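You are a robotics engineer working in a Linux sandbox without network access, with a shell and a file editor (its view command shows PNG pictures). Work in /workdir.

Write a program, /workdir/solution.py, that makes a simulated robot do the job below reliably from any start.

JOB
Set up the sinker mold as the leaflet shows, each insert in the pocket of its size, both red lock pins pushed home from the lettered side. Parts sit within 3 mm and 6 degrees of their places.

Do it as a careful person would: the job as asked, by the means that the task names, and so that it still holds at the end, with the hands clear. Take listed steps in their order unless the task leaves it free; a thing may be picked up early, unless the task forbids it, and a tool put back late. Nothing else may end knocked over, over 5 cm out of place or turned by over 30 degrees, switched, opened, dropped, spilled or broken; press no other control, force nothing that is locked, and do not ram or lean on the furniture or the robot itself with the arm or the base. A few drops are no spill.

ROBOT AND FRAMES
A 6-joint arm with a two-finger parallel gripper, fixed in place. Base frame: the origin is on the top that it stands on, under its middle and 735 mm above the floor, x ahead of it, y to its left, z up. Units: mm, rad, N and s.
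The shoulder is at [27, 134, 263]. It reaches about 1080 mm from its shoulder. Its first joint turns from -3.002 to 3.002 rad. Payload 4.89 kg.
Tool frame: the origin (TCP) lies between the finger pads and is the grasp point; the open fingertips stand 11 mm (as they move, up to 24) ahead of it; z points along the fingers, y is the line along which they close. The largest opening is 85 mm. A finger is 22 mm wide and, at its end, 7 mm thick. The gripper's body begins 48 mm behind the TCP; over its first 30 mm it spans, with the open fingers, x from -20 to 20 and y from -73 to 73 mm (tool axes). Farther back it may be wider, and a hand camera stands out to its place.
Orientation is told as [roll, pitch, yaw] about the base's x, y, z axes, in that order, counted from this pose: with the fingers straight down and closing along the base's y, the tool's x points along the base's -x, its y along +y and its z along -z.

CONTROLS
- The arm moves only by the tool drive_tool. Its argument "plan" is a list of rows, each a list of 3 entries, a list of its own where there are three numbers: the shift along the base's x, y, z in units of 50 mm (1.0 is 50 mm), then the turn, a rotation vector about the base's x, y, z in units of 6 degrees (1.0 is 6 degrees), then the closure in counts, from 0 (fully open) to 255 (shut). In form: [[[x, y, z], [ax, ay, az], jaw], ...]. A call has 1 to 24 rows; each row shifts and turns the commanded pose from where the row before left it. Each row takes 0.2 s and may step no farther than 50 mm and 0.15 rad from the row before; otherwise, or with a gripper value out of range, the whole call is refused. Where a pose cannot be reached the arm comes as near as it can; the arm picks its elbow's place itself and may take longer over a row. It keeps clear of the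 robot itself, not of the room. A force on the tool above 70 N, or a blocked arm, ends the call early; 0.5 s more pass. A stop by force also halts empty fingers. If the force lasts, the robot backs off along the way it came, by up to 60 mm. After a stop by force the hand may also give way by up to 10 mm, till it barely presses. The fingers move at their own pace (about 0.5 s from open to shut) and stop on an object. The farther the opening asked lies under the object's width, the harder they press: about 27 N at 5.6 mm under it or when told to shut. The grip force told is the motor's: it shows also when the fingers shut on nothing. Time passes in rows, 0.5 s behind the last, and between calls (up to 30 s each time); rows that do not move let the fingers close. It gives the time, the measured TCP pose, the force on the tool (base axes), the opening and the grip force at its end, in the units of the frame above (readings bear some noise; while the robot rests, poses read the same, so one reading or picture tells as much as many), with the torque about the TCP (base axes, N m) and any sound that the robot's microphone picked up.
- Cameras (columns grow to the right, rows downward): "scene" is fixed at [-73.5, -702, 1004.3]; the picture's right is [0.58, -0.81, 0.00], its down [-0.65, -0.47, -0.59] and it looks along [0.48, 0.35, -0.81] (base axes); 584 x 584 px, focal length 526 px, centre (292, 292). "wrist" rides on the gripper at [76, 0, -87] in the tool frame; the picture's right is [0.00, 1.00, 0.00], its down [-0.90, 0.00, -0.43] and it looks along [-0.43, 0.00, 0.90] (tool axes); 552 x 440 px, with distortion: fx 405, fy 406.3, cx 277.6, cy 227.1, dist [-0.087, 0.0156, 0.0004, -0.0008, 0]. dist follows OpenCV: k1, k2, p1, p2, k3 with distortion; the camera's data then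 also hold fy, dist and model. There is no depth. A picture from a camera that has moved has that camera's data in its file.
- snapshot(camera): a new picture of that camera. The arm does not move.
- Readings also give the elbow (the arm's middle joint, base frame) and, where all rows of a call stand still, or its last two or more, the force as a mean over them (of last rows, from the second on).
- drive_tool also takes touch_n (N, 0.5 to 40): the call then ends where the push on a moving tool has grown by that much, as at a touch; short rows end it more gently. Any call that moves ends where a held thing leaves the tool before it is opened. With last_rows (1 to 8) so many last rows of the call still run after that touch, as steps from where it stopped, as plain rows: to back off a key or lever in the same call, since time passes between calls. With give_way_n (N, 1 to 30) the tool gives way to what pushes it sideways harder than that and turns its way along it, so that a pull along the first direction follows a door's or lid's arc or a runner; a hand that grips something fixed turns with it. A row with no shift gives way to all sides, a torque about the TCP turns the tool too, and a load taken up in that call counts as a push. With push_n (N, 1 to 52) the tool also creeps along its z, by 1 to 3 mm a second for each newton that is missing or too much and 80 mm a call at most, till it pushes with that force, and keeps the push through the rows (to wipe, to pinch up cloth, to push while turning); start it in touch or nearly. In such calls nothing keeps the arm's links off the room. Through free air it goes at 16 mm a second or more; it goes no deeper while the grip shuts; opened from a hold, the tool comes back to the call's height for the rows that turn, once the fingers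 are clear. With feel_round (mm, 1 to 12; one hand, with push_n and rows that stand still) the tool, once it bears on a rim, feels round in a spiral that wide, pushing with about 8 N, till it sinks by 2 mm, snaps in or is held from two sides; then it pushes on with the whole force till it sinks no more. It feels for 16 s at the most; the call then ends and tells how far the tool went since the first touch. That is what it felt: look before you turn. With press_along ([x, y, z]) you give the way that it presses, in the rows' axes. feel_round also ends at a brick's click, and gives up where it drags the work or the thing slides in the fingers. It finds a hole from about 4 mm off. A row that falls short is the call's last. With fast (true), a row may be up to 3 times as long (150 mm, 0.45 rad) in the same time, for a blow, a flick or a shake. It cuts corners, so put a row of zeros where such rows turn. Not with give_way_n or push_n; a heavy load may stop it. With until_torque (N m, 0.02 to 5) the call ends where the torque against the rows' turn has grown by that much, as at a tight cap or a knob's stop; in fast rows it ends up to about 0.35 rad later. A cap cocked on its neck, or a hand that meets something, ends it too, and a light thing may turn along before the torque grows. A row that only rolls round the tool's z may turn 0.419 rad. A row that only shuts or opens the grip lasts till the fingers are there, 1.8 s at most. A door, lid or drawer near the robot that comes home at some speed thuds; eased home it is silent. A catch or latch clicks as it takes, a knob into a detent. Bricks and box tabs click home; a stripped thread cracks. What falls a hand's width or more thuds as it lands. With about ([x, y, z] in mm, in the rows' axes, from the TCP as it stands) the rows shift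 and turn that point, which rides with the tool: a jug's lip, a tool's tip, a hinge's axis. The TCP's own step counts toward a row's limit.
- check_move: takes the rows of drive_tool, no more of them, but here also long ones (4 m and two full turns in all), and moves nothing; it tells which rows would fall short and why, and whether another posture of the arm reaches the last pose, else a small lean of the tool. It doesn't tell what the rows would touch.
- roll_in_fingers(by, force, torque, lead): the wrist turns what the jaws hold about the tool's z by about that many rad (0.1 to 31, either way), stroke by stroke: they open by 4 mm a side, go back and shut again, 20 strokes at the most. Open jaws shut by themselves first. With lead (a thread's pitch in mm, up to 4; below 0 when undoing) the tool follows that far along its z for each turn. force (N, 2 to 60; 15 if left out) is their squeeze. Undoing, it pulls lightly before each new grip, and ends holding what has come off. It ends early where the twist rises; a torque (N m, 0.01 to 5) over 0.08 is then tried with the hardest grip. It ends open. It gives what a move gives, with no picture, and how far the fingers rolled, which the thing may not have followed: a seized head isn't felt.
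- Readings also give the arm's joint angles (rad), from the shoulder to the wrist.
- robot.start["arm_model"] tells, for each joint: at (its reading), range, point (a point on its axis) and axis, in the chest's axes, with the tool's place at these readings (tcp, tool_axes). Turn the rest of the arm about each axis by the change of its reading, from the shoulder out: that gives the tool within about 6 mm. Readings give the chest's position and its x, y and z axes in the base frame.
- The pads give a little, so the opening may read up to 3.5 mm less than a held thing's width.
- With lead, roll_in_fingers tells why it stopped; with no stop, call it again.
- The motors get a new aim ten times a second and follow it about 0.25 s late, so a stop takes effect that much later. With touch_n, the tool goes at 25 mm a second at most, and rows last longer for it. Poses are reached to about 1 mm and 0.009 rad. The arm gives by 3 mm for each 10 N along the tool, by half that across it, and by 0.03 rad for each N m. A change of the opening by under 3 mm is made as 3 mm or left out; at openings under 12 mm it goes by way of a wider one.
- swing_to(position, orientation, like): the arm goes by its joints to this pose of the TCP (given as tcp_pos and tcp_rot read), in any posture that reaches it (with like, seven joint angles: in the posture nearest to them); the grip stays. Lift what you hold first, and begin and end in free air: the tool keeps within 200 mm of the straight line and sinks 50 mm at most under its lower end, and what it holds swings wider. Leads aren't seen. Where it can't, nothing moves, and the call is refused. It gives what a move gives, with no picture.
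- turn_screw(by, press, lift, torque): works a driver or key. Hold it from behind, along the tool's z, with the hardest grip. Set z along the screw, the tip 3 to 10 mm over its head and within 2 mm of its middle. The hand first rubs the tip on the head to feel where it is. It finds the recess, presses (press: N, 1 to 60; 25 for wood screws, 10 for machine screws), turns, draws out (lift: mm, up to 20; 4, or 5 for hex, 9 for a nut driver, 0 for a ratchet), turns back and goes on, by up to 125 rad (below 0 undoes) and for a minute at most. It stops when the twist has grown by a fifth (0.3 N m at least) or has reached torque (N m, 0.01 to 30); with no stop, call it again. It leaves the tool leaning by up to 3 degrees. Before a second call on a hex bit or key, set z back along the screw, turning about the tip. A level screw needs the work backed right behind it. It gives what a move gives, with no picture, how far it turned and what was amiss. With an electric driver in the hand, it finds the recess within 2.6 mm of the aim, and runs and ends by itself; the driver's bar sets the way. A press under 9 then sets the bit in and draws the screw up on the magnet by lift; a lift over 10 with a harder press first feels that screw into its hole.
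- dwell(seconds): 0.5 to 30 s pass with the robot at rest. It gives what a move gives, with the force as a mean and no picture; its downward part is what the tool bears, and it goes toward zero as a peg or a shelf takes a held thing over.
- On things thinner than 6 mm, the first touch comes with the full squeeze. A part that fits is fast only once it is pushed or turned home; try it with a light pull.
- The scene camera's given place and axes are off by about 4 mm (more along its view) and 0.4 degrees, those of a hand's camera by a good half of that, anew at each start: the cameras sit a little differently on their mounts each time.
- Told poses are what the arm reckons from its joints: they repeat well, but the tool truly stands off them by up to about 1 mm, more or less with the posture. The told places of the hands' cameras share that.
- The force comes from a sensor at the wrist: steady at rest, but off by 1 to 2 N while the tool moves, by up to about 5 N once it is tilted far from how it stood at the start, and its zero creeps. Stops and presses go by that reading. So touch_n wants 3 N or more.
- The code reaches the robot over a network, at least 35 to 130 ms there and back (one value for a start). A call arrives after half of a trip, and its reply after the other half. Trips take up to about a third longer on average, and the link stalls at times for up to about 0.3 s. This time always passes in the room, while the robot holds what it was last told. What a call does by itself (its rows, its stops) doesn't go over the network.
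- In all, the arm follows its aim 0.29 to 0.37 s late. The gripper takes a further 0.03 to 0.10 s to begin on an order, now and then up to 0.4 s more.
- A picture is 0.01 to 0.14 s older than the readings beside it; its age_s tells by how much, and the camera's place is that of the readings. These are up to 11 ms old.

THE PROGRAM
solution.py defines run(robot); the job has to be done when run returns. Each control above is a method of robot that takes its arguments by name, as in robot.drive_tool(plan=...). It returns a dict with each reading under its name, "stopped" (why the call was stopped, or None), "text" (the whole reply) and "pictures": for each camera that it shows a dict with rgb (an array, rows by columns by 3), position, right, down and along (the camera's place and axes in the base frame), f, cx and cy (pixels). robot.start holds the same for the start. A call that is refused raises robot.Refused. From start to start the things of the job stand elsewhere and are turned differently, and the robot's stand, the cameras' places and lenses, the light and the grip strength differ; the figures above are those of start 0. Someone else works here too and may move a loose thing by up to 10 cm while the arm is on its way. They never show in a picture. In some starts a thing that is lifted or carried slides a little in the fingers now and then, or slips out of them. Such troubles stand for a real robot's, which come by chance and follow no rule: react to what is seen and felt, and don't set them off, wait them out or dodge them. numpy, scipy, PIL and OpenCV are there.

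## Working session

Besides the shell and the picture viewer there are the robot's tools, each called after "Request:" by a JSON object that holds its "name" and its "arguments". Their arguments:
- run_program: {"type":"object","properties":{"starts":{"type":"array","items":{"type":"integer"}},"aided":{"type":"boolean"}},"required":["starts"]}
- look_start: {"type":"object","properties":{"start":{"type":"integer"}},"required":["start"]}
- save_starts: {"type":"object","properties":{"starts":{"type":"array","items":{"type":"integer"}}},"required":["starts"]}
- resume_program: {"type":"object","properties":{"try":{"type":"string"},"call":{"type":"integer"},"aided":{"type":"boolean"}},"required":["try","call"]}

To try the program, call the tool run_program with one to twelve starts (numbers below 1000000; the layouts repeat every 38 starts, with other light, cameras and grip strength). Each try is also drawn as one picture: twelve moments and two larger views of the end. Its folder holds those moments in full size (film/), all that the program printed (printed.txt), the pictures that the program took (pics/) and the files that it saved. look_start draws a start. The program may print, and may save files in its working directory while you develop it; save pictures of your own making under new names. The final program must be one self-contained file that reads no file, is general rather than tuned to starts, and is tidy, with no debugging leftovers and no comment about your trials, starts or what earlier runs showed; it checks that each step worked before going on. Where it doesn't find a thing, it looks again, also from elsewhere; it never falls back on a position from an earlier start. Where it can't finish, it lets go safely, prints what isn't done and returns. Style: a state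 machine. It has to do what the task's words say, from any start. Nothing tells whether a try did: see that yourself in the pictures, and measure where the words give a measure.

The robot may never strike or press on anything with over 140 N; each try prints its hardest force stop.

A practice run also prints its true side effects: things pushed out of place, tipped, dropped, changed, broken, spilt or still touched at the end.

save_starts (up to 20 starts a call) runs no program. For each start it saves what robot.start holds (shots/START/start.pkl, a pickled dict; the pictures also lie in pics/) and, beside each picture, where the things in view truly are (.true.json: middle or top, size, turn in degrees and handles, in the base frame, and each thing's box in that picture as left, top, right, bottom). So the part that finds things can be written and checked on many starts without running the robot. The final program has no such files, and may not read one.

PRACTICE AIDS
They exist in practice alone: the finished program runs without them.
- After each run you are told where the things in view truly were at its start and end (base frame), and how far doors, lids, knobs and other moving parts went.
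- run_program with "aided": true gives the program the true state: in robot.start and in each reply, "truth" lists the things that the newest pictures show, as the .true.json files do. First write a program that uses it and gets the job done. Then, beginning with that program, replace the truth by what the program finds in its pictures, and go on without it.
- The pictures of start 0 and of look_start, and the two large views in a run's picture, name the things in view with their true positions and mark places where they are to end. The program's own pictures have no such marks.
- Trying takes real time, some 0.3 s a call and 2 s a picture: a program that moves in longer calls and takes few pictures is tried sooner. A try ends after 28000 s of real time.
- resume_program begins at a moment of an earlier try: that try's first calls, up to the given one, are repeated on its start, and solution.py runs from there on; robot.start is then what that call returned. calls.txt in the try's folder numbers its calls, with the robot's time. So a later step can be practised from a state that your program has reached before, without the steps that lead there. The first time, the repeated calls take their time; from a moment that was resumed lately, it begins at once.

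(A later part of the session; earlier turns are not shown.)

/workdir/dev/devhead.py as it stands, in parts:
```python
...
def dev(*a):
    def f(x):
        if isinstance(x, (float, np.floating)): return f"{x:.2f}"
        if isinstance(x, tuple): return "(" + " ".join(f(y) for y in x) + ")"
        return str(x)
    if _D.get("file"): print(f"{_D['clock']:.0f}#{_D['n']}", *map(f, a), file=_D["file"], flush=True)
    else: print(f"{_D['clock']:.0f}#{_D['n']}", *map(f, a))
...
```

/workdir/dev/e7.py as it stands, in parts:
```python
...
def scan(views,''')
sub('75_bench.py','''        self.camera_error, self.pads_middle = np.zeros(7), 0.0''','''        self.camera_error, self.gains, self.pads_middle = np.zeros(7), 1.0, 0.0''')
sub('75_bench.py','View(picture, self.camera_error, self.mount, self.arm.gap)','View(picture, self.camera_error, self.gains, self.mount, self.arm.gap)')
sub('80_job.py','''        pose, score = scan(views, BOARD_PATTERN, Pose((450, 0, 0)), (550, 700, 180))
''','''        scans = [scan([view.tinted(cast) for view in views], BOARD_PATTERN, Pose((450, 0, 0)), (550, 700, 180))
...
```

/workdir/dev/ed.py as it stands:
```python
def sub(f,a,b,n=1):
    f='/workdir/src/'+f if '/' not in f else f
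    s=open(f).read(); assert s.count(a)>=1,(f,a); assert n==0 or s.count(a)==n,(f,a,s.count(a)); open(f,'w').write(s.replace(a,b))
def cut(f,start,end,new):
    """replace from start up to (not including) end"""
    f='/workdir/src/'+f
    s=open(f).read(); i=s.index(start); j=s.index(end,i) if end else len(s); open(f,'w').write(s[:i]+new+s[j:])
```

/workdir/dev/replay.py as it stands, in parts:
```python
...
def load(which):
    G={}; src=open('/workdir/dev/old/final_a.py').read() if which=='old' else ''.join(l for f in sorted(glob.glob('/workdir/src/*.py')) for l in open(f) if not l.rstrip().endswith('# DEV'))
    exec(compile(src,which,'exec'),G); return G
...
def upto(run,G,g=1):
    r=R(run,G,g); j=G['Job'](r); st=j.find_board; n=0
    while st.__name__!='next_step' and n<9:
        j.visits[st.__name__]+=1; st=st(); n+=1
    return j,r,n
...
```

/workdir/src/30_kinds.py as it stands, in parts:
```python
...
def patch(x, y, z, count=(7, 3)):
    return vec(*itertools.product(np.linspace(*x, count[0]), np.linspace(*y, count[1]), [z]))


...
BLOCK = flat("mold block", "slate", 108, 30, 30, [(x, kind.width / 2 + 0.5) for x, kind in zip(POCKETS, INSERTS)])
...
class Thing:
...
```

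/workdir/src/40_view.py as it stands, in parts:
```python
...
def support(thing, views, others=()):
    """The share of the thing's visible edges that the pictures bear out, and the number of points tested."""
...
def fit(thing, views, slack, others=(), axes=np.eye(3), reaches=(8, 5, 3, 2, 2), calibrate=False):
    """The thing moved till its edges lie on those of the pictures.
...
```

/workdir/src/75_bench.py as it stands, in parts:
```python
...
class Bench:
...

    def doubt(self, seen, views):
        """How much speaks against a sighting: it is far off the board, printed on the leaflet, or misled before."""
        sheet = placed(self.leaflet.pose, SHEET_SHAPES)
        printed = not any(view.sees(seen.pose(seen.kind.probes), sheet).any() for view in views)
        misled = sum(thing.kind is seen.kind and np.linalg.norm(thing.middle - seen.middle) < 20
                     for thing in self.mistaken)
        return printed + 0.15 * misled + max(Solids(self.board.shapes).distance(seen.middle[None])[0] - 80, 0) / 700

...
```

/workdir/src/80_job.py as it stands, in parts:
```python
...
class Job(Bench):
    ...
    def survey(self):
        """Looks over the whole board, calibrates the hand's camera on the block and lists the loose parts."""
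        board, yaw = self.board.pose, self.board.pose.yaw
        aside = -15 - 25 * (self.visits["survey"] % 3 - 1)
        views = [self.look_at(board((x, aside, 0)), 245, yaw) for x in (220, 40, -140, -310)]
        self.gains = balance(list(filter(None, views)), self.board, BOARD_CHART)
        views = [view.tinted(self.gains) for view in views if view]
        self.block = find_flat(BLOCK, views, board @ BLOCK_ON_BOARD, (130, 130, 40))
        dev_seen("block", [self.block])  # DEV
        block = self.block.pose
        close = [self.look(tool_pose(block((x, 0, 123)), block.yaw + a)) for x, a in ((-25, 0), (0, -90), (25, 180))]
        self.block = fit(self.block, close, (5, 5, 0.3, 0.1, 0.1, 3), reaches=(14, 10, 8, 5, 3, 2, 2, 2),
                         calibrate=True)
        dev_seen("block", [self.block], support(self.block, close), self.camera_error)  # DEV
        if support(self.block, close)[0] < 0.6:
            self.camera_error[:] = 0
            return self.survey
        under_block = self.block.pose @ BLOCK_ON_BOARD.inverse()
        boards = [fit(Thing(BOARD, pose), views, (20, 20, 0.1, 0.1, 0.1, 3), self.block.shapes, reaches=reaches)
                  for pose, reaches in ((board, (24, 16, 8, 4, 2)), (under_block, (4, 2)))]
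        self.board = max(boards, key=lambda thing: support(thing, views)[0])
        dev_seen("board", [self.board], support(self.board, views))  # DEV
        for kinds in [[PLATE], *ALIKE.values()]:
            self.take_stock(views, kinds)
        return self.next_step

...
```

```bash
cd /workdir && cat > dev/e60.py <<'EOF'
import sys; sys.path.insert(0,'dev')
from ed import *
sub('75_bench.py','''    def doubt(self, seen, views):''','''    def calibrate(self, views):
        """Measures the block and the error of the hand's camera in views from several sides. False if it fails."""
        readings = []
        for shift in patch((-6, 6), (-6, 6), 0, (3, 3)):
            self.camera_error[:] = np.r_[shift @ views[0].told.R, np.zeros(4)]
            block = fit(Thing(BLOCK, self.block.pose + shift), views, (5, 5, 0.3, 0.1, 0.1, 3),
                        reaches=(14, 10, 8, 5, 3, 2, 2, 2), calibrate=True)
            readings.append((min(support(block, [view])[0] for view in views), block, self.camera_error.copy()))
            dev("calibrate", shift, readings[-1][0], block.pose.p, self.camera_error)  # DEV
        share, block, error = max(readings, key=lambda reading: reading[0])
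        self.block, self.camera_error[:] = (block, error) if share > 0.45 else (self.block, 0)
        return share > 0.45

    def doubt(self, seen, views):''')
cut('80_job.py','        self.block = fit(self.block, close,','        under_block','''        if not self.calibrate(close):
            return self.survey
''')
EOF
python dev/e60.py
cat > dev/t60.py <<'EOF'
import sys; sys.path.insert(0,'dev')
import replay, numpy as np, time
np.set_printoptions(precision=2,suppress=True,linewidth=200)
G=replay.load('new')
for run in sys.argv[1:]:
    class Stop(Exception): pass
    def cal(self,views):
        t=time.time(); out=[]
        for shift in G['patch']((-6,6),(-6,6),0,(3,3)):
            self.camera_error[:]=np.r_[shift@views[0].told.R,np.zeros(4)]
            b=G['fit'](G['Thing'](G['BLOCK'],self.block.pose+shift),views,(5,5,.3,.1,.1,3),reaches=(14,10,8,5,3,2,2,2),calibrate=True)
            out.append((min(G['support'](b,[v])[0] for v in views),b.pose.p,self.camera_error.copy()))
        best=max(out,key=lambda r:r[0])
        print(run[5:],np.array([o[0] for o in out]),best[1],best[2],'d0',np.round(np.linalg.norm(best[1]-out[4][1]),2),round(time.time()-t,1),flush=True)
        raise Stop
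    G['Bench'].calibrate=cal
    try: replay.upto(run,G)
    except Stop: pass
EOF
ls -d runs/027* runs/031* runs/034* | OMP_NUM_THREADS=1 xargs -P 2 -n 3 python dev/t60.py
```

```text
027_start1001 [0.05 0.92 0.03 0.12 0.92 0.92 0.07 0.92 0.05] [ 444.95 -347.34   11.33] [ 0.3   0.13 -1.85 -0.16  0.38 -0.36 -0.09] d0 0.0 1.7
027_start1004 [0.05 0.16 0.05 0.03 0.9  0.04 0.02 0.9  0.1 ] [ 444.93 -346.78   12.01] [-0.72  2.56  0.13  0.28  0.08 -0.1   0.09] d0 0.0 2.2
027_start1002 [0.06 0.18 0.06 0.13 0.88 0.88 0.1  0.88 0.88] [ 444.61 -346.61   11.37] [ 1.79  1.61 -1.63  0.04  0.1  -0.27 -0.07] d0 0.0 1.8
027_start1005 [0.04 0.81 0.05 0.11 0.81 0.81 0.05 0.81 0.05] [ 495.06 -296.88   11.53] [ 0.45 -0.01 -1.78 -0.16  0.4  -0.3  -0.02] d0 0.0 1.6
027_start1006 [0.06 0.17 0.04 0.06 0.88 0.88 0.06 0.88 0.88] [ 345.   -346.84   11.62] [ 0.25  1.95 -3.81 -0.73  0.54 -0.44 -0.05] d0 0.0 1.6
027_start1003 [0.06 0.15 0.05 0.12 0.91 0.91 0.06 0.91 0.06] [ 495.21 -296.91   11.72] [ 0.52  0.47  0.06 -0.02 -0.03  0.07 -0.01] d0 0.0 1.7
027_start1010 [0.03 0.88 0.06 0.88 0.88 0.1  0.04 0.14 0.07] [ 495.06 -296.68   11.71] [-1.1  -1.27 -2.13  0.12  0.09 -0.48  0.01] d0 0.0 1.6
027_start1007 [0.09 0.08 0.09 0.19 0.85 0.85 0.08 0.85 0.85] [524.33 104.7   12.13] [-1.78  3.15  1.79 -0.14  0.11  0.22  0.02] d0 0.01 2.1
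027_start1011 [0.05 0.16 0.06 0.11 0.9  0.9  0.04 0.9  0.03] [ 494.67 -247.1    11.62] [-0.57  0.5  -1.54 -0.5   0.43 -1.01 -0.04] d0 0.0 1.6
027_start1008 [0.07 0.9  0.06 0.2  0.9  0.9  0.05 0.9  0.06] [ 495.56 -297.87   11.47] [-0.18 -0.9  -0.63 -0.33  0.01 -0.32 -0.03] d0 0.0 1.6
027_start1012 [0.03 0.16 0.06 0.86 0.86 0.05 0.04 0.87 0.07] [ 495.44 -296.66   11.4 ] [-1.04  1.11 -1.89 -0.23  0.04 -0.2   0.01] d0 0.0 1.7
027_start1009 [0.08 0.06 0.07 0.06 0.87 0.06 0.05 0.87 0.09] [ 495.47 -297.05   11.53] [ 0.66  3.55 -1.99 -0.58  0.03  0.36 -0.01] d0 0.0 2.4
031_start1003 [0.06 0.16 0.05 0.1  0.9  0.9  0.05 0.9  0.04] [ 495.29 -296.84   11.81] [ 0.56  0.96 -0.16  0.07  0.06 -0.16  0.09] d0 0.0 1.8
031_start1015 [0.07 0.17 0.08 0.13 0.91 0.05 0.04 0.91 0.12] [ 494.62 -296.44   11.67] [-0.3   2.04 -4.69 -0.22  0.2   0.02 -0.06] d0 0.0 2.2
031_start1013 [0.05 0.92 0.06 0.92 0.92 0.05 0.04 0.92 0.05] [ 494.98 -296.78   11.62] [-0.55  0.58 -0.65  0.08  0.16 -0.66 -0.04] d0 0.0 2.5
031_start1016 [0.17 0.17 0.08 0.88 0.88 0.06 0.88 0.88 0.05] [ 444.43 -347.08   11.99] [-2.57  0.85  1.62 -0.14  0.33  0.06 -0.04] d0 0.0 2.4
031_start1014 [0.19 0.87 0.11 0.88 0.88 0.1  0.88 0.88 0.09] [ 494.47 -347.11   11.5 ] [-2.78 -0.15 -0.31 -0.24  0.07 -0.01  0.03] d0 0.0 2.0
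031_start1017 [0.06 0.17 0.04 0.08 0.86 0.86 0.06 0.86 0.86] [ 495.27 -296.98   11.65] [ 0.37  1.92  0.76 -0.35  0.16  0.01  0.01] d0 0.0 2.2
031_start1018 [0.07 0.17 0.08 0.08 0.9  0.07 0.06 0.9  0.07] [ 445.6  -346.71   11.79] [ 0.37  1.72  1.61 -0.37 -0.14  0.06  0.05] d0 0.0 1.9
031_start2040 [0.06 0.84 0.09 0.84 0.84 0.13 0.06 0.84 0.09] [ 495.56 -346.89   11.72] [-0.97  0.71 -2.44  0.26 -0.04  0.19  0.01] d0 0.0 2.1
031_start2009 [0.16 0.9  0.11 0.02 0.9  0.9  0.11 0.05 0.9 ] [488.7   69.08  11.51] [ 0.7   1.01 -4.64  0.09  0.3  -0.37 -0.07] d0 0.02 2.4
031_start2049 [0.17 0.22 0.06 0.91 0.91 0.09 0.91 0.91 0.05] [ 495.28 -346.89   11.32] [-3.86  1.55 -1.34 -0.29  0.23 -0.65  0.02] d0 0.0 1.8
031_start2016 [0.08 0.2  0.07 0.16 0.89 0.07 0.05 0.9  0.07] [ 444.29 -345.96   11.53] [-0.61 -0.5   0.9  -0.73  0.39 -0.08  0.01] d0 0.0 2.0
031_start2051 [0.05 0.88 0.06 0.88 0.88 0.04 0.03 0.88 0.04] [ 444.46 -346.8    11.84] [-0.56  0.67  1.05 -0.17 -0.2  -0.44  0.01] d0 0.0 2.3
034_start1019 [0.06 0.16 0.91 0.12 0.91 0.91 0.08 0.91 0.91] [ 494.21 -297.32   11.47] [ 2.65  1.02 -1.36 -0.01 -0.02  0.44 -0.01] d0 0.0 2.2
034_start1022 [0.05 0.85 0.07 0.85 0.85 0.06 0.07 0.85 0.08] [ 445.48 -347.93   12.29] [-0.13 -0.01  1.12 -0.18 -0.26  0.76  0.01] d0 0.0 1.6
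034_start1020 [0.07 0.17 0.07 0.12 0.84 0.84 0.05 0.84 0.06] [ 394.81 -346.52   11.64] [-0.57  2.54 -5.31  0.03  0.22 -0.56  0.03] d0 0.0 1.6
034_start1023 [0.08 0.18 0.09 0.09 0.83 0.83 0.08 0.83 0.11] [ 495.49 -347.31   11.53] [ 0.35  2.31  0.04 -0.02  0.17 -0.05  0.02] d0 0.0 2.1
034_start1021 [0.15 0.06 0.16 0.91 0.91 0.02 0.12 0.91 0.91] [489.63  68.81  11.3 ] [-2.08  2.55 -2.26  0.21 -0.09  0.42  0.01] d0 0.0 2.1
034_start1024 [0.05 0.16 0.06 0.1  0.92 0.05 0.03 0.92 0.11] [ 496.15 -347.13   11.59] [-0.63  1.6  -0.2  -0.03 -0.   -0.2   0.01] d0 0.0 1.8
034_start1025 [0.09 0.2  0.07 0.11 0.9  0.9  0.08 0.9  0.9 ] [ 444.59 -347.1    11.4 ] [ 0.82  1.85 -0.84 -0.05  0.34 -0.99  0.03] d0 0.0 2.3
034_start1028 [0.05 0.17 0.04 0.08 0.82 0.82 0.07 0.83 0.08] [ 444.8  -346.61   11.62] [ 0.81  1.93 -0.92  0.09  0.27 -0.28  0.03] d0 0.0 2.2
034_start1026 [0.11 0.07 0.09 0.08 0.17 0.89 0.08 0.89 0.89] [ 395.03 -346.66   12.37] [ 1.81  5.5   5.13  0.32  0.57 -0.11  0.03] d0 5.46 1.7
034_start1029 [0.05 0.84 0.03 0.14 0.84 0.84 0.06 0.84 0.05] [ 445.93 -297.89   11.66] [-0.09 -0.38 -2.38 -0.03  0.26 -0.35 -0.07] d0 0.0 1.9
034_start1027 [0.07 0.16 0.04 0.06 0.89 0.07 0.05 0.89 0.89] [ 495.33 -347.52   11.97] [ 0.03  1.85  1.9  -0.32  0.43 -0.61  0.04] d0 0.0 3.0
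034_start1030 [0.07 0.15 0.06 0.09 0.91 0.91 0.05 0.91 0.06] [ 445.13 -346.68   11.43] [ 0.8   1.83 -3.06 -0.04 -0.05 -0.35  0.04] d0 0.0 2.7
```

```bash
cd /workdir && cat > dev/e61.py <<'EOF'
import sys; sys.path.insert(0,'dev')
from ed import *
cut('75_bench.py','    def calibrate(self, views):','    def doubt(','''    def calibrate(self, views):
        """Measures the block and the error of the hand's camera in views from several sides. False if it fails."""
        for shift in sorted(patch((-10, 10), (-10, 10), 0, (5, 5)), key=np.linalg.norm):
            self.camera_error[:] = np.r_[shift @ views[0].told.R, np.zeros(4)]
            block = fit(Thing(BLOCK, self.block.pose + shift), views, (5, 5, 0.3, 0.1, 0.1, 3),
                        reaches=(14, 10, 8, 5, 3, 2, 2, 2), calibrate=True)
            dev("calibrate", shift, support(block, views), block.pose.p, self.camera_error)  # DEV
            if min(support(block, [view])[0] for view in views) > 0.55:
                self.block = block
                return True
        self.camera_error[:] = 0
        return False

''')
EOF
python dev/e61.py; cat dev/last.py; cat dev/t48.py | head -40; cat dev/devhead.py; cat dev/build.py; sed -n 150,205p runs/034_start1028/calls.txt | tr '\n' ';'
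```

```text
import sys,glob,os,cv2,numpy as np
run,a,b,step,n,sc=sys.argv[1],int(sys.argv[2]),int(sys.argv[3]),int(sys.argv[4]),int(sys.argv[5]),float(sys.argv[6])
P=[p for p in sorted(glob.glob(f'runs/{run}/pics/*wrist.png')) if a<=int(os.path.basename(p)[:3])<=b][::step]; ims=[]
for p in P:
    im=cv2.imread(p); im=np.clip(im*(120/np.median(im[...,1]))**.7,0,255).astype(np.uint8); im=cv2.resize(im,None,fx=sc,fy=sc,interpolation=cv2.INTER_AREA); cv2.putText(im,os.path.basename(p)[:3],(4,16),0,.6,(255,255,255),2); ims.append(im)
while len(ims)%n: ims.append(ims[0]*0)
cv2.imwrite(sys.argv[7] if len(sys.argv)>7 else 'view/a.png',np.vstack([np.hstack(ims[i:i+n]) for i in range(0,len(ims),n)]))
import sys,re; sys.path.insert(0,'dev')
from lib import *
def err_of(run):
    for l in open(f'runs/{run}/log.txt'):
        if ' block mold' in l and l.count('[')>=2:
            e=np.array(re.findall(r'\[([^\]]*)\]',l)[-1].split(),float)
            if len(e)==7: last=e
    return last
def snaps(run): return [int(l.split()[0]) for l in open(f'runs/{run}/calls.txt') if 'snapshot' in l]
def cups(run):
    out=[]; S=snaps(run); e=err_of(run)
    for l in open(f'runs/{run}/log.txt'):
        m=re.match(r'(\d+)#(\d+) +recognise pouring cup \[([^\]]*)\] tilt (\d+) yaw (\S+) (\S+)',l)
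        if m:
            n=max(s for s in S if s<=int(m[2])); out.append((run,n,np.array(m[3].split(),float),int(m[4]),float(m[6]),e))
    return out
def zoom(v,p,sc=6,half=42):
    c=v.project(p[None])[0]; M=np.array([[sc,0,(half-c[0])*sc],[0,sc,(half-c[1])*sc]])
    im=cv2.imread(v.path); im=(255*(im/255.)**.7).astype(np.uint8); return cv2.warpAffine(im,M,(2*half*sc,2*half*sc),flags=cv2.INTER_CUBIC),M
if __name__=='__main__':
    ims=[]
    for run in ('025_start88','026_start80','032_start1016'):
        for r,n,p,tilt,sc,e in cups(run):
            if tilt>5 and sc>.5:
                v=mkview(picof(r,n),e); ims.append(zoom(v,p,5,40)[0]); print(r,n,p,tilt,np.linalg.norm(v.camera.p-p))
    sheet(ims[:12],4)


# ---- DEV logging
import traceback, time
np.set_printoptions(precision=2, suppress=True, linewidth=200)
_D = dict(clock=0, truth=[], n=0, tool=None)
_NAME = {"1/4 oz insert": "quarter", "1/2 oz insert": "half", "1 oz insert": "one ounce", "2 oz insert": "two ounce", "leaflet": "leaflet", "board": "board"}
def dev(*a):
    def f(x):
        if isinstance(x, (float, np.floating)): return f"{x:.2f}"
        if isinstance(x, tuple): return "(" + " ".join(f(y) for y in x) + ")"
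        return str(x)
    if _D.get("file"): print(f"{_D['clock']:.0f}#{_D['n']}", *map(f, a), file=_D["file"], flush=True)
    else: print(f"{_D['clock']:.0f}#{_D['n']}", *map(f, a))
def dev_trace(): dev("BLOCKED", " < ".join(f"{f.name}:{f.lineno}" for f in traceback.extract_tb(__import__("sys").exc_info()[2])[::-1]), __import__("sys").exc_info()[1])
def _truth(thing):
    ts = [t for t in _D["truth"] if _NAME.get(thing.kind.name, thing.kind.name) in t["name"]]
    if not ts: return ""
    t = min(ts, key=lambda t: np.linalg.norm(thing.middle - t["centre"]))
    return f"T{(thing.middle - t['centre']).round(1)} t{t['tilt']}"
def dev_seen(tag, things, *more):
    for t in things:
        if t: dev(" ", tag, t.kind.name, t.middle.round(1), f"tilt {t.tilt:.0f} yaw {t.pose.yaw:.1f}", float(t.score), _truth(t), *more)
def dev_load(best, share, held, view, first):
    if best: dev("  load", share, first, view.tool.R.T @ (best.pose.p - held.p), np.degrees(view.tool.R.T @ swing(held.z, best.pose.z)), _truth(best))
def dev_look(job): job.look()
class _Spy:
    def __init__(s, robot): s.r = robot; s.start = robot.start; s.Refused = robot.Refused
    def drive_tool(s, **k):
        _D["n"] += 1; r = s.r.drive_tool(**k); _D["clock"] = r["clock"]
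        if r["clock"] > 900: raise SystemExit("too long")
        if r["stopped"] and "as much as was asked" not in r["stopped"]: dev("STOP", r["stopped"][:200])
        if "heard" in r["text"] or "sound" in r["text"]: dev("SOUND", [l for l in r["text"].split("\n") if "heard" in l or "sound" in l])
        return r
    def snapshot(s, **k):
        _D["n"] += 1; r = s.r.snapshot(**k); _D["truth"] = r.get("truth", [])
        return r
_run = run
def run(robot):
    _D["file"] = open("log.txt", "w"); _run(_Spy(robot)); dev("end; cpu", time.process_time())
import glob,sys,re
s=''.join(open(f).read() for f in sorted(glob.glob('/workdir/src/*.py')))
if sys.argv[1:]==['final']: s=''.join(l for l in s.splitlines(True) if not l.rstrip().endswith('# DEV'))
else: s+=open('/workdir/dev/devhead.py').read().replace('> 900','> 1300')
if sys.argv[1:]==['drop']: s+=open('/workdir/dev/devdrop.py').read()
compile(s,'solution.py','exec'); open('/workdir/solution.py','w').write(s); print(len(s.splitlines()),'lines')
150 341.9 s drive_tool;151 343.4 s drive_tool;152 343.4 s snapshot;153 348.6 s drive_tool;154 348.7 s snapshot;155 350.2 s drive_tool;156 353.1 s drive_tool;157 354.2 s drive_tool;158 357.6 s drive_tool;159 357.7 s snapshot;160 360.5 s drive_tool;161 361.8 s drive_tool;162 363.1 s drive_tool;163 368.5 s drive_tool;164 370.3 s drive_tool;165 371.8 s drive_tool;166 371.9 s snapshot;167 378.1 s drive_tool;168 378.1 s snapshot;169 380.8 s drive_tool;170 383.8 s drive_tool;171 385.6 s drive_tool;172 391.1 s drive_tool;173 393.9 s drive_tool;174 395.1 s drive_tool;175 396.6 s drive_tool;176 402.2 s drive_tool;177 403.4 s drive_tool;178 403.4 s snapshot;179 409.1 s drive_tool;180 411.8 s drive_tool;181 411.9 s snapshot;182 418.0 s drive_tool;183 420.4 s drive_tool;184 420.4 s snapshot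;185 422.1 s drive_tool;186 425.1 s drive_tool;187 426.2 s drive_tool;188 430.8 s drive_tool;189 430.8 s snapshot;190 433.2 s drive_tool;191 434.6 s drive_tool;192 435.9 s drive_tool;193 439.4 s drive_tool;194 440.7 s drive_tool;195 443.5 s drive_tool;196 444.6 s drive_tool;197 445.8 s drive_tool;198 447.1 s drive_tool;199 449.7 s drive_tool;200 450.8 s drive_tool;201 453.2 s drive_tool;202 454.3 s drive_tool;203 455.8 s drive_tool;204 455.9 s snapshot;205 461.6 s drive_tool;
```

```bash
cd /workdir && for r in runs/033_start* runs/025_start*; do echo "== $r"; grep -n -E "target lock|entered lock|push|sideways|wiggled|seated\? lock|mold mold block" $r/log.txt | awk '/target lock/{f=1} /entered core/{f=0} f' | grep -v "target" | head -0; awk '/target lock/{f=1} /target core/{f=0} f' $r/log.txt | grep -E "entered|push|sideways|wiggled|seated" | cut -c1-140; done | head -230
```

```text
== runs/033_start1016
233#117 push False 27.20 29.50 [ 1.05 -0.35  1.13]
234#118 sideways [0.77 0.01 0.82] [19.43  0.33 18.75]
237#119 wiggled 27.70 [1.25 0.35 0.53]
239#121 push False 29.40 29.50 [0.95 0.15 0.03]
239#121 entered lock pin 1 0.10 [-0.5   0.16  0.25]
242#124 seated? lock pin 1 0.67 114 [-0.03 -0.24  0.98] 1.55
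262#135 push False 5.50 29.50 [-0.18  0.47 -0.31]
263#136 sideways [-0.24 -0.   -0.22] [ 4.56 -0.42  3.15]
265#137 wiggled 6.60 [-0.18  0.87 -0.11]
269#139 push False 29.40 29.50 [-0.08 -0.43 -0.51]
269#139 entered lock pin 2 0.10 [0.27 0.03 0.2 ]
272#142 seated? lock pin 2 0.61 122 [ 0.03 -0.24  0.81] 1.10
== runs/033_start104
229#109 push False 31.00 29.50 [ 0.43 -0.36  0.1 ]
229#109 entered lock pin 1 -1.50 [ 0.07  0.21 -1.24]
232#112 seated? lock pin 1 0.69 113 [0.   0.08 0.36] 0.97
254#123 push False 30.30 29.50 [-0.48 -1.09  0.08]
254#123 entered lock pin 2 -0.80 [-0.21  0.2  -0.82]
256#126 seated? lock pin 2 0.72 123 [ 0.03 -0.03  0.23] 0.93
== runs/033_start2040
294#145 push False 31.00 29.50 [ 1.01 -1.03 -0.56]
294#145 entered lock pin 1 -1.50 [ 0.22 -0.29 -0.87]
298#148 seated? lock pin 1 0.69 115 [-0.02 -0.16  0.32] 0.48
321#159 push False 29.90 29.50 [ 0.49 -0.63 -0.18]
321#159 entered lock pin 2 -0.40 [ 0.16 -0.   -0.5 ]
324#162 seated? lock pin 2 0.61 123 [-0.02  0.15  0.08] 0.65
== runs/033_start3001
336#177 push True 31.40 29.50 [ 0.64 -2.69 -0.59]
336#177 entered lock pin 1 -1.90 [ 0.7   0.08 -1.92]
339#180 seated? lock pin 1 0.70 113 [-0.03  0.01  0.21] 1.00
363#191 push True 31.40 29.50 [-0.27 -2.37 -0.09]
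363#191 entered lock pin 2 -1.90 [ 0.55  0.09 -2.28]
366#194 seated? lock pin 2 0.65 123 [ 0.04 -0.17 -0.09] 0.36
== runs/033_start3002
685#312 push False 30.70 29.50 [-0.12 -0.31  0.  ]
685#312 entered lock pin 1 -1.20 [ 0.11  0.32 -1.54]
688#315 seated? lock pin 1 0.68 115 [0.01 0.51 0.07] 0.57
708#326 push False 5.30 29.50 [ 0.24  0.46 -0.26]
710#327 sideways [ 0.25  0.   -0.23] [4.23 0.31 3.1 ]
712#328 wiggled 5.80 [-0.36 -0.04 -1.76]
716#330 push False 22.00 29.50 [-0.06  0.26  0.44]
717#331 sideways [0.04 0.   0.27] [18.93  0.05 11.23]
720#332 wiggled 23.20 [ 0.24  0.26 -0.76]
723#334 push False 28.70 29.50 [ 0.44  0.46 -0.56]
724#335 sideways [ 0.4  0.  -0.5] [24.82 -0.14 14.23]
727#336 wiggled 29.50 [ 0.24 -0.34 -4.16]
729#338 push False 29.80 29.50 [-0.16  0.46 -1.26]
729#338 entered lock pin 2 -0.30 [ 0.25  0.05 -0.31]
732#341 seated? lock pin 2 0.65 123 [0.05 0.24 0.49] 0.43
== runs/033_start3003
261#126 push False 30.00 29.50 [-0.33 -0.75 -0.23]
261#126 entered lock pin 1 -0.50 [ 0.42  0.52 -1.15]
264#129 seated? lock pin 1 0.69 113 [-0.    0.41  0.48] 0.49
287#140 push False 30.30 29.50 [ 0.22 -1.3   0.18]
287#140 entered lock pin 2 -0.80 [-0.4   0.09 -1.05]
290#143 seated? lock pin 2 0.60 122 [0.02 0.25 0.11] 0.88
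== runs/033_start3004
410#178 push False 30.50 29.50 [ 0.03 -0.82 -0.42]
410#178 entered lock pin 1 -1.00 [ 0.13  0.04 -0.88]
413#181 seated? lock pin 1 0.69 112 [-0.04  0.41  0.23] 1.21
434#192 push False 4.80 29.50 [-0.45 -0.46 -0.9 ]
436#193 sideways [-0.28  0.   -0.55] [3.82 0.19 3.33]
439#194 wiggled 4.60 [-0.95 -0.56 -1.8 ]
441#196 push False 4.60 29.50 [-0.35  0.24 -0.4 ]
443#197 sideways [-0.16  0.   -0.3 ] [ 4.16 -0.01  2.5 ]
443#197 entered lock pin 2 24.90 [ 0.29 -0.1  24.6 ]
457#204 push False 30.30 29.50 [ 0.05 -1.13 -0.31]
457#204 entered lock pin 2 -0.80 [ 1.22 -0.08 -0.65]
460#207 seated? lock pin 2 0.68 123 [0.05 0.06 0.02] 0.59
== runs/033_start3014
250#124 push False 30.70 29.50 [-0.04 -0.56  0.06]
250#124 entered lock pin 1 -1.20 [ 0.49  0.05 -0.92]
252#127 seated? lock pin 1 0.67 113 [-0.02  0.59  0.38] 0.87
273#138 push False 6.80 29.50 [ 0.24 -0.14 -1.25]
274#139 sideways [ 0.19  0.   -1.18] [6.14 0.06 2.15]
277#140 wiggled 7.50 [ 0.24 -0.34 -0.55]
281#142 push False 31.00 29.50 [-0.26 -1.24 -1.25]
281#142 entered lock pin 2 -1.50 [ 0.88  0.12 -1.09]
284#145 seated? lock pin 2 0.64 126 [ 0.07  0.61 -0.34] 1.38
== runs/033_start3021
223#107 push False 30.69 29.50 [ 1.05 -0.82 -0.33]
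223#107 entered lock pin 1 -1.19 [-0.31  0.39 -1.1 ]
226#110 seated? lock pin 1 0.76 112 [0.01 0.3  0.31] 0.97
249#121 push False 30.48 29.50 [ 0.7  -1.16 -0.21]
249#121 entered lock pin 2 -0.98 [ 0.32 -0.18 -1.17]
252#124 seated? lock pin 2 0.63 123 [ 0.03 -0.28 -0.12] 0.91
== runs/033_start3031
316#161 push False 29.50 29.50 [-0.57 -0.61 -0.4 ]
316#161 entered lock pin 1 0.00 [ 0.13 -0.08 -0.33]
319#164 seated? lock pin 1 0.70 112 [ 0.01  0.17 -0.01] 0.62
343#175 push False 29.70 29.50 [-0.57 -1.25 -0.58]
343#175 entered lock pin 2 -0.20 [-0.21 -0.2  -0.29]
346#178 seated? lock pin 2 0.68 123 [0.03 0.1  0.24] 0.87
== runs/025_start111
315#158 push False 6.30 29.50 [-0.4  -0.58 -1.11]
316#159 sideways [-0.41  0.   -1.13] [ 4.67 -0.08  4.27]
319#160 wiggled 7.00 [-0.6  -0.78 -0.81]
323#162 push False 30.60 29.50 [-1.   -1.28 -1.41]
323#162 entered lock pin 1 -1.10 [ 0.56 -0.47 -1.23]
326#165 seated? lock pin 1 0.70 116 [-0.05 -0.24  0.13] 1.56
345#176 push False 4.80 29.50 [ 0.59 -0.87 -0.67]
346#177 sideways [ 0.57 -0.   -0.89] [3.93 0.07 2.49]
349#178 wiggled 5.40 [-1.11 -0.97 -4.07]
351#180 push False 5.70 29.50 [ 0.09 -0.17 -0.47]
352#181 sideways [ 0.04  0.   -0.26] [ 4.54 -0.47  3.04]
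355#182 wiggled 6.10 [-0.51 -3.67 -4.67]
357#184 push False 5.90 29.50 [-0.01 -0.57  0.13]
359#185 sideways [-0.1   0.   -0.56] [ 5.59 -0.18  1.81]
359#185 entered lock pin 2 23.60 [-1.26 -0.14 23.78]
371#192 push False 30.30 29.50 [ 0.86 -1.08  0.28]
371#192 entered lock pin 2 -0.80 [ 0.6   0.   -0.88]
373#195 seated? lock pin 2 0.67 123 [ 0.04 -0.43  0.03] 0.77
== runs/025_start80
317#146 push False 30.10 29.50 [ 0.09 -0.27 -0.87]
317#146 entered lock pin 1 -0.60 [ 0.51 -0.21 -1.1 ]
319#149 seated? lock pin 1 0.70 115 [0.06 0.12 0.34] 0.32
384#176 push False 30.30 29.50 [ 0.26 -1.43 -0.75]
384#176 entered lock pin 2 -0.80 [-0.18  0.27 -1.  ]
387#179 seated? lock pin 2 0.67 116 [-0.01  0.22  0.15] 0.21
== runs/025_start82
437#200 push False 31.40 29.50 [ 0.06 -1.3  -0.78]
437#200 entered lock pin 1 -1.90 [-0.23  0.22 -1.7 ]
440#203 seated? lock pin 1 0.67 113 [0.02 0.51 0.2 ] 1.35
486#226 push False 13.90 29.50 [ 0.19 -0.48  0.21]
487#227 sideways [-0.01  0.   -0.02] [12.06 -0.45  7.3 ]
489#228 wiggled 14.60 [-0.11 -0.28 -3.59]
492#230 push False 25.80 29.50 [ 0.19  0.12 -0.79]
494#231 sideways [ 0.15  0.   -0.57] [22.49 -0.42 12.84]
496#232 wiggled 27.10 [-0.01 -0.48 -4.19]
499#234 push False 30.60 29.50 [-0.11 -1.18 -1.59]
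499#234 entered lock pin 2 -1.10 [ 0.18 -0.08 -1.45]
502#237 seated? lock pin 2 0.63 123 [ 0.03  0.17 -0.02] 0.53
== runs/025_start85
317#156 push False 30.60 29.50 [ 0.07 -0.42 -0.44]
317#156 entered lock pin 1 -1.10 [ 0.05  0.09 -1.19]
319#159 seated? lock pin 1 0.60 122 [-0.02  0.58  0.02] 0.69
== runs/025_start88
257#125 push False 6.10 29.50 [-0.1   0.42  0.01]
258#126 sideways [-0.02  0.   -0.12] [ 5.18 -0.03  2.85]
261#127 wiggled 6.60 [0.1  0.32 0.01]
266#129 push False 31.30 29.50 [ 0.5  -0.78 -0.89]
266#129 entered lock pin 1 -1.80 [-0.29  0.04 -1.77]
269#132 seated? lock pin 1 0.62 123 [ 0.02 -0.18 -0.05] 1.43
382#181 push False 28.79 29.50 [ 0.22 -0.4  -0.01]
383#182 sideways [ 0.28 -0.   -0.12] [29.04 -0.49 -0.19]
386#183 wiggled 29.29 [-0.48 -0.6  -0.01]
388#185 push False 29.90 29.50 [-0.18 -0.6   0.09]
388#185 entered lock pin 2 -0.40 [-0.    0.22 -0.91]
391#188 seated? lock pin 2 0.70 113 [ 0.13 -0.08 -0.65] 1.33
== runs/025_start93
258#125 push True 31.50 29.50 [ 0.75 -2.71 -0.52]
258#125 entered lock pin 1 -2.00 [ 0.18  0.37 -1.95]
260#128 seated? lock pin 1 0.70 115 [-0.04 -0.34  0.28] 0.53
281#139 push False 5.40 29.50 [ 0.07 -0.21 -1.09]
282#140 sideways [ 0.2   0.   -0.78] [ 4.42 -0.02  2.77]
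285#141 wiggled 7.20 [ 0.07  0.39 -0.99]
287#143 push False 10.99 29.50 [ 0.57  0.69 -0.79]
289#144 sideways [ 0.42  0.   -0.29] [9.16 0.86 5.57]
291#145 wiggled 11.90 [ 0.27  0.29 -0.09]
294#147 push False 17.80 29.50 [ 0.67  0.29 -0.19]
295#148 sideways [ 1.01  0.01 -0.38] [15.36  0.49  8.61]
298#149 wiggled 18.60 [ 5.07 -2.41 -3.59]
301#151 push False 21.70 29.50 [ 2.67  1.09 -0.29]
302#152 sideways [ 3.41  0.02 -1.95] [18.57 -0.15 10.66]
305#153 wiggled 22.10 [ 0.07  0.49 -1.09]
306#154 entered lock pin 2 7.40 [0.3  0.37 7.56]
309#157 seated? lock pin 2 0.29 123 [ 0.02 -0.13  0.44] 0.15
320#162 seated? lock pin 2 0.30 230 [-0.03 -0.22 -0.8 ] 1.57
335#167 push False 8.30 8.10 [ 0.07 -1.32 -0.73]
338#170 seated? lock pin 2 0.63 122 [ 0.03  0.6  -0.03] 0.53
```

```bash
cd /workdir && ls runs/034_start1028/pics | grep png | tail -42 | tr '\n' ' '; python dev/last.py 034_start1028 178 228 1 4 0.9
```

```text
149_wrist.png 151_wrist.png 158_wrist.png 170_wrist.png 173_wrist.png 178_wrist.png 186_wrist.png 188_wrist.png 193_wrist.png 201_wrist.png 203_wrist.png 215_wrist.png 218_wrist.png 221_wrist.png 227_wrist.png 243_wrist.png 246_wrist.png 248_wrist.png 250_wrist.png 251_wrist.png 254_wrist.png 256_wrist.png 262_wrist.png 265_wrist.png 268_wrist.png 274_wrist.png 277_wrist.png 279_wrist.png 286_wrist.png 289_wrist.png 291_wrist.png 298_wrist.png 301_wrist.png 303_wrist.png 309_wrist.png 313_wrist.png 315_wrist.png 321_wrist.png 324_wrist.png 326_wrist.png 335_wrist.png 345_wrist.png 
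```

View /workdir/view/a.png

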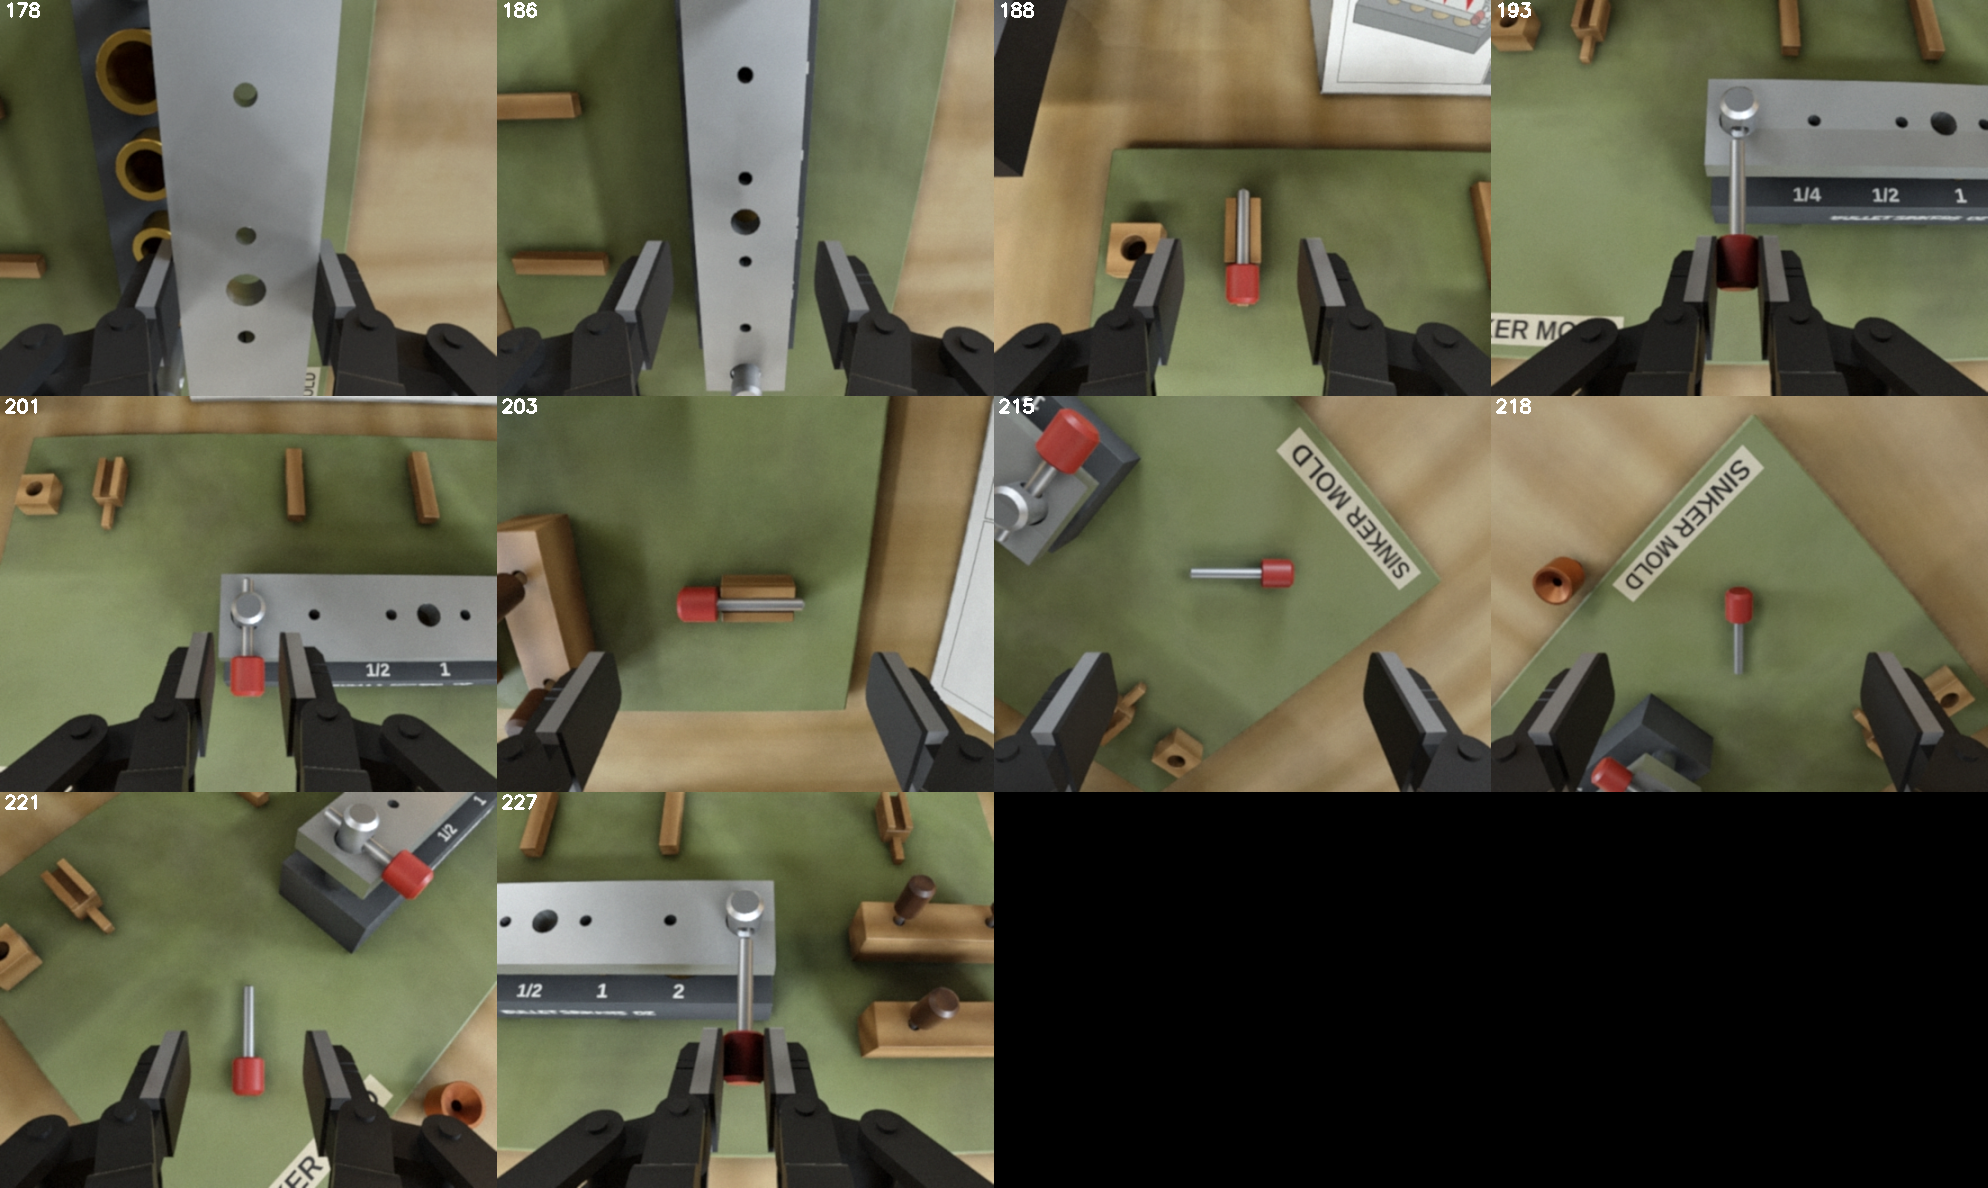

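```bash
cd /workdir && python dev/last.py 034_start1028 243 279 1 4 0.9
```

```text
(no output)
```

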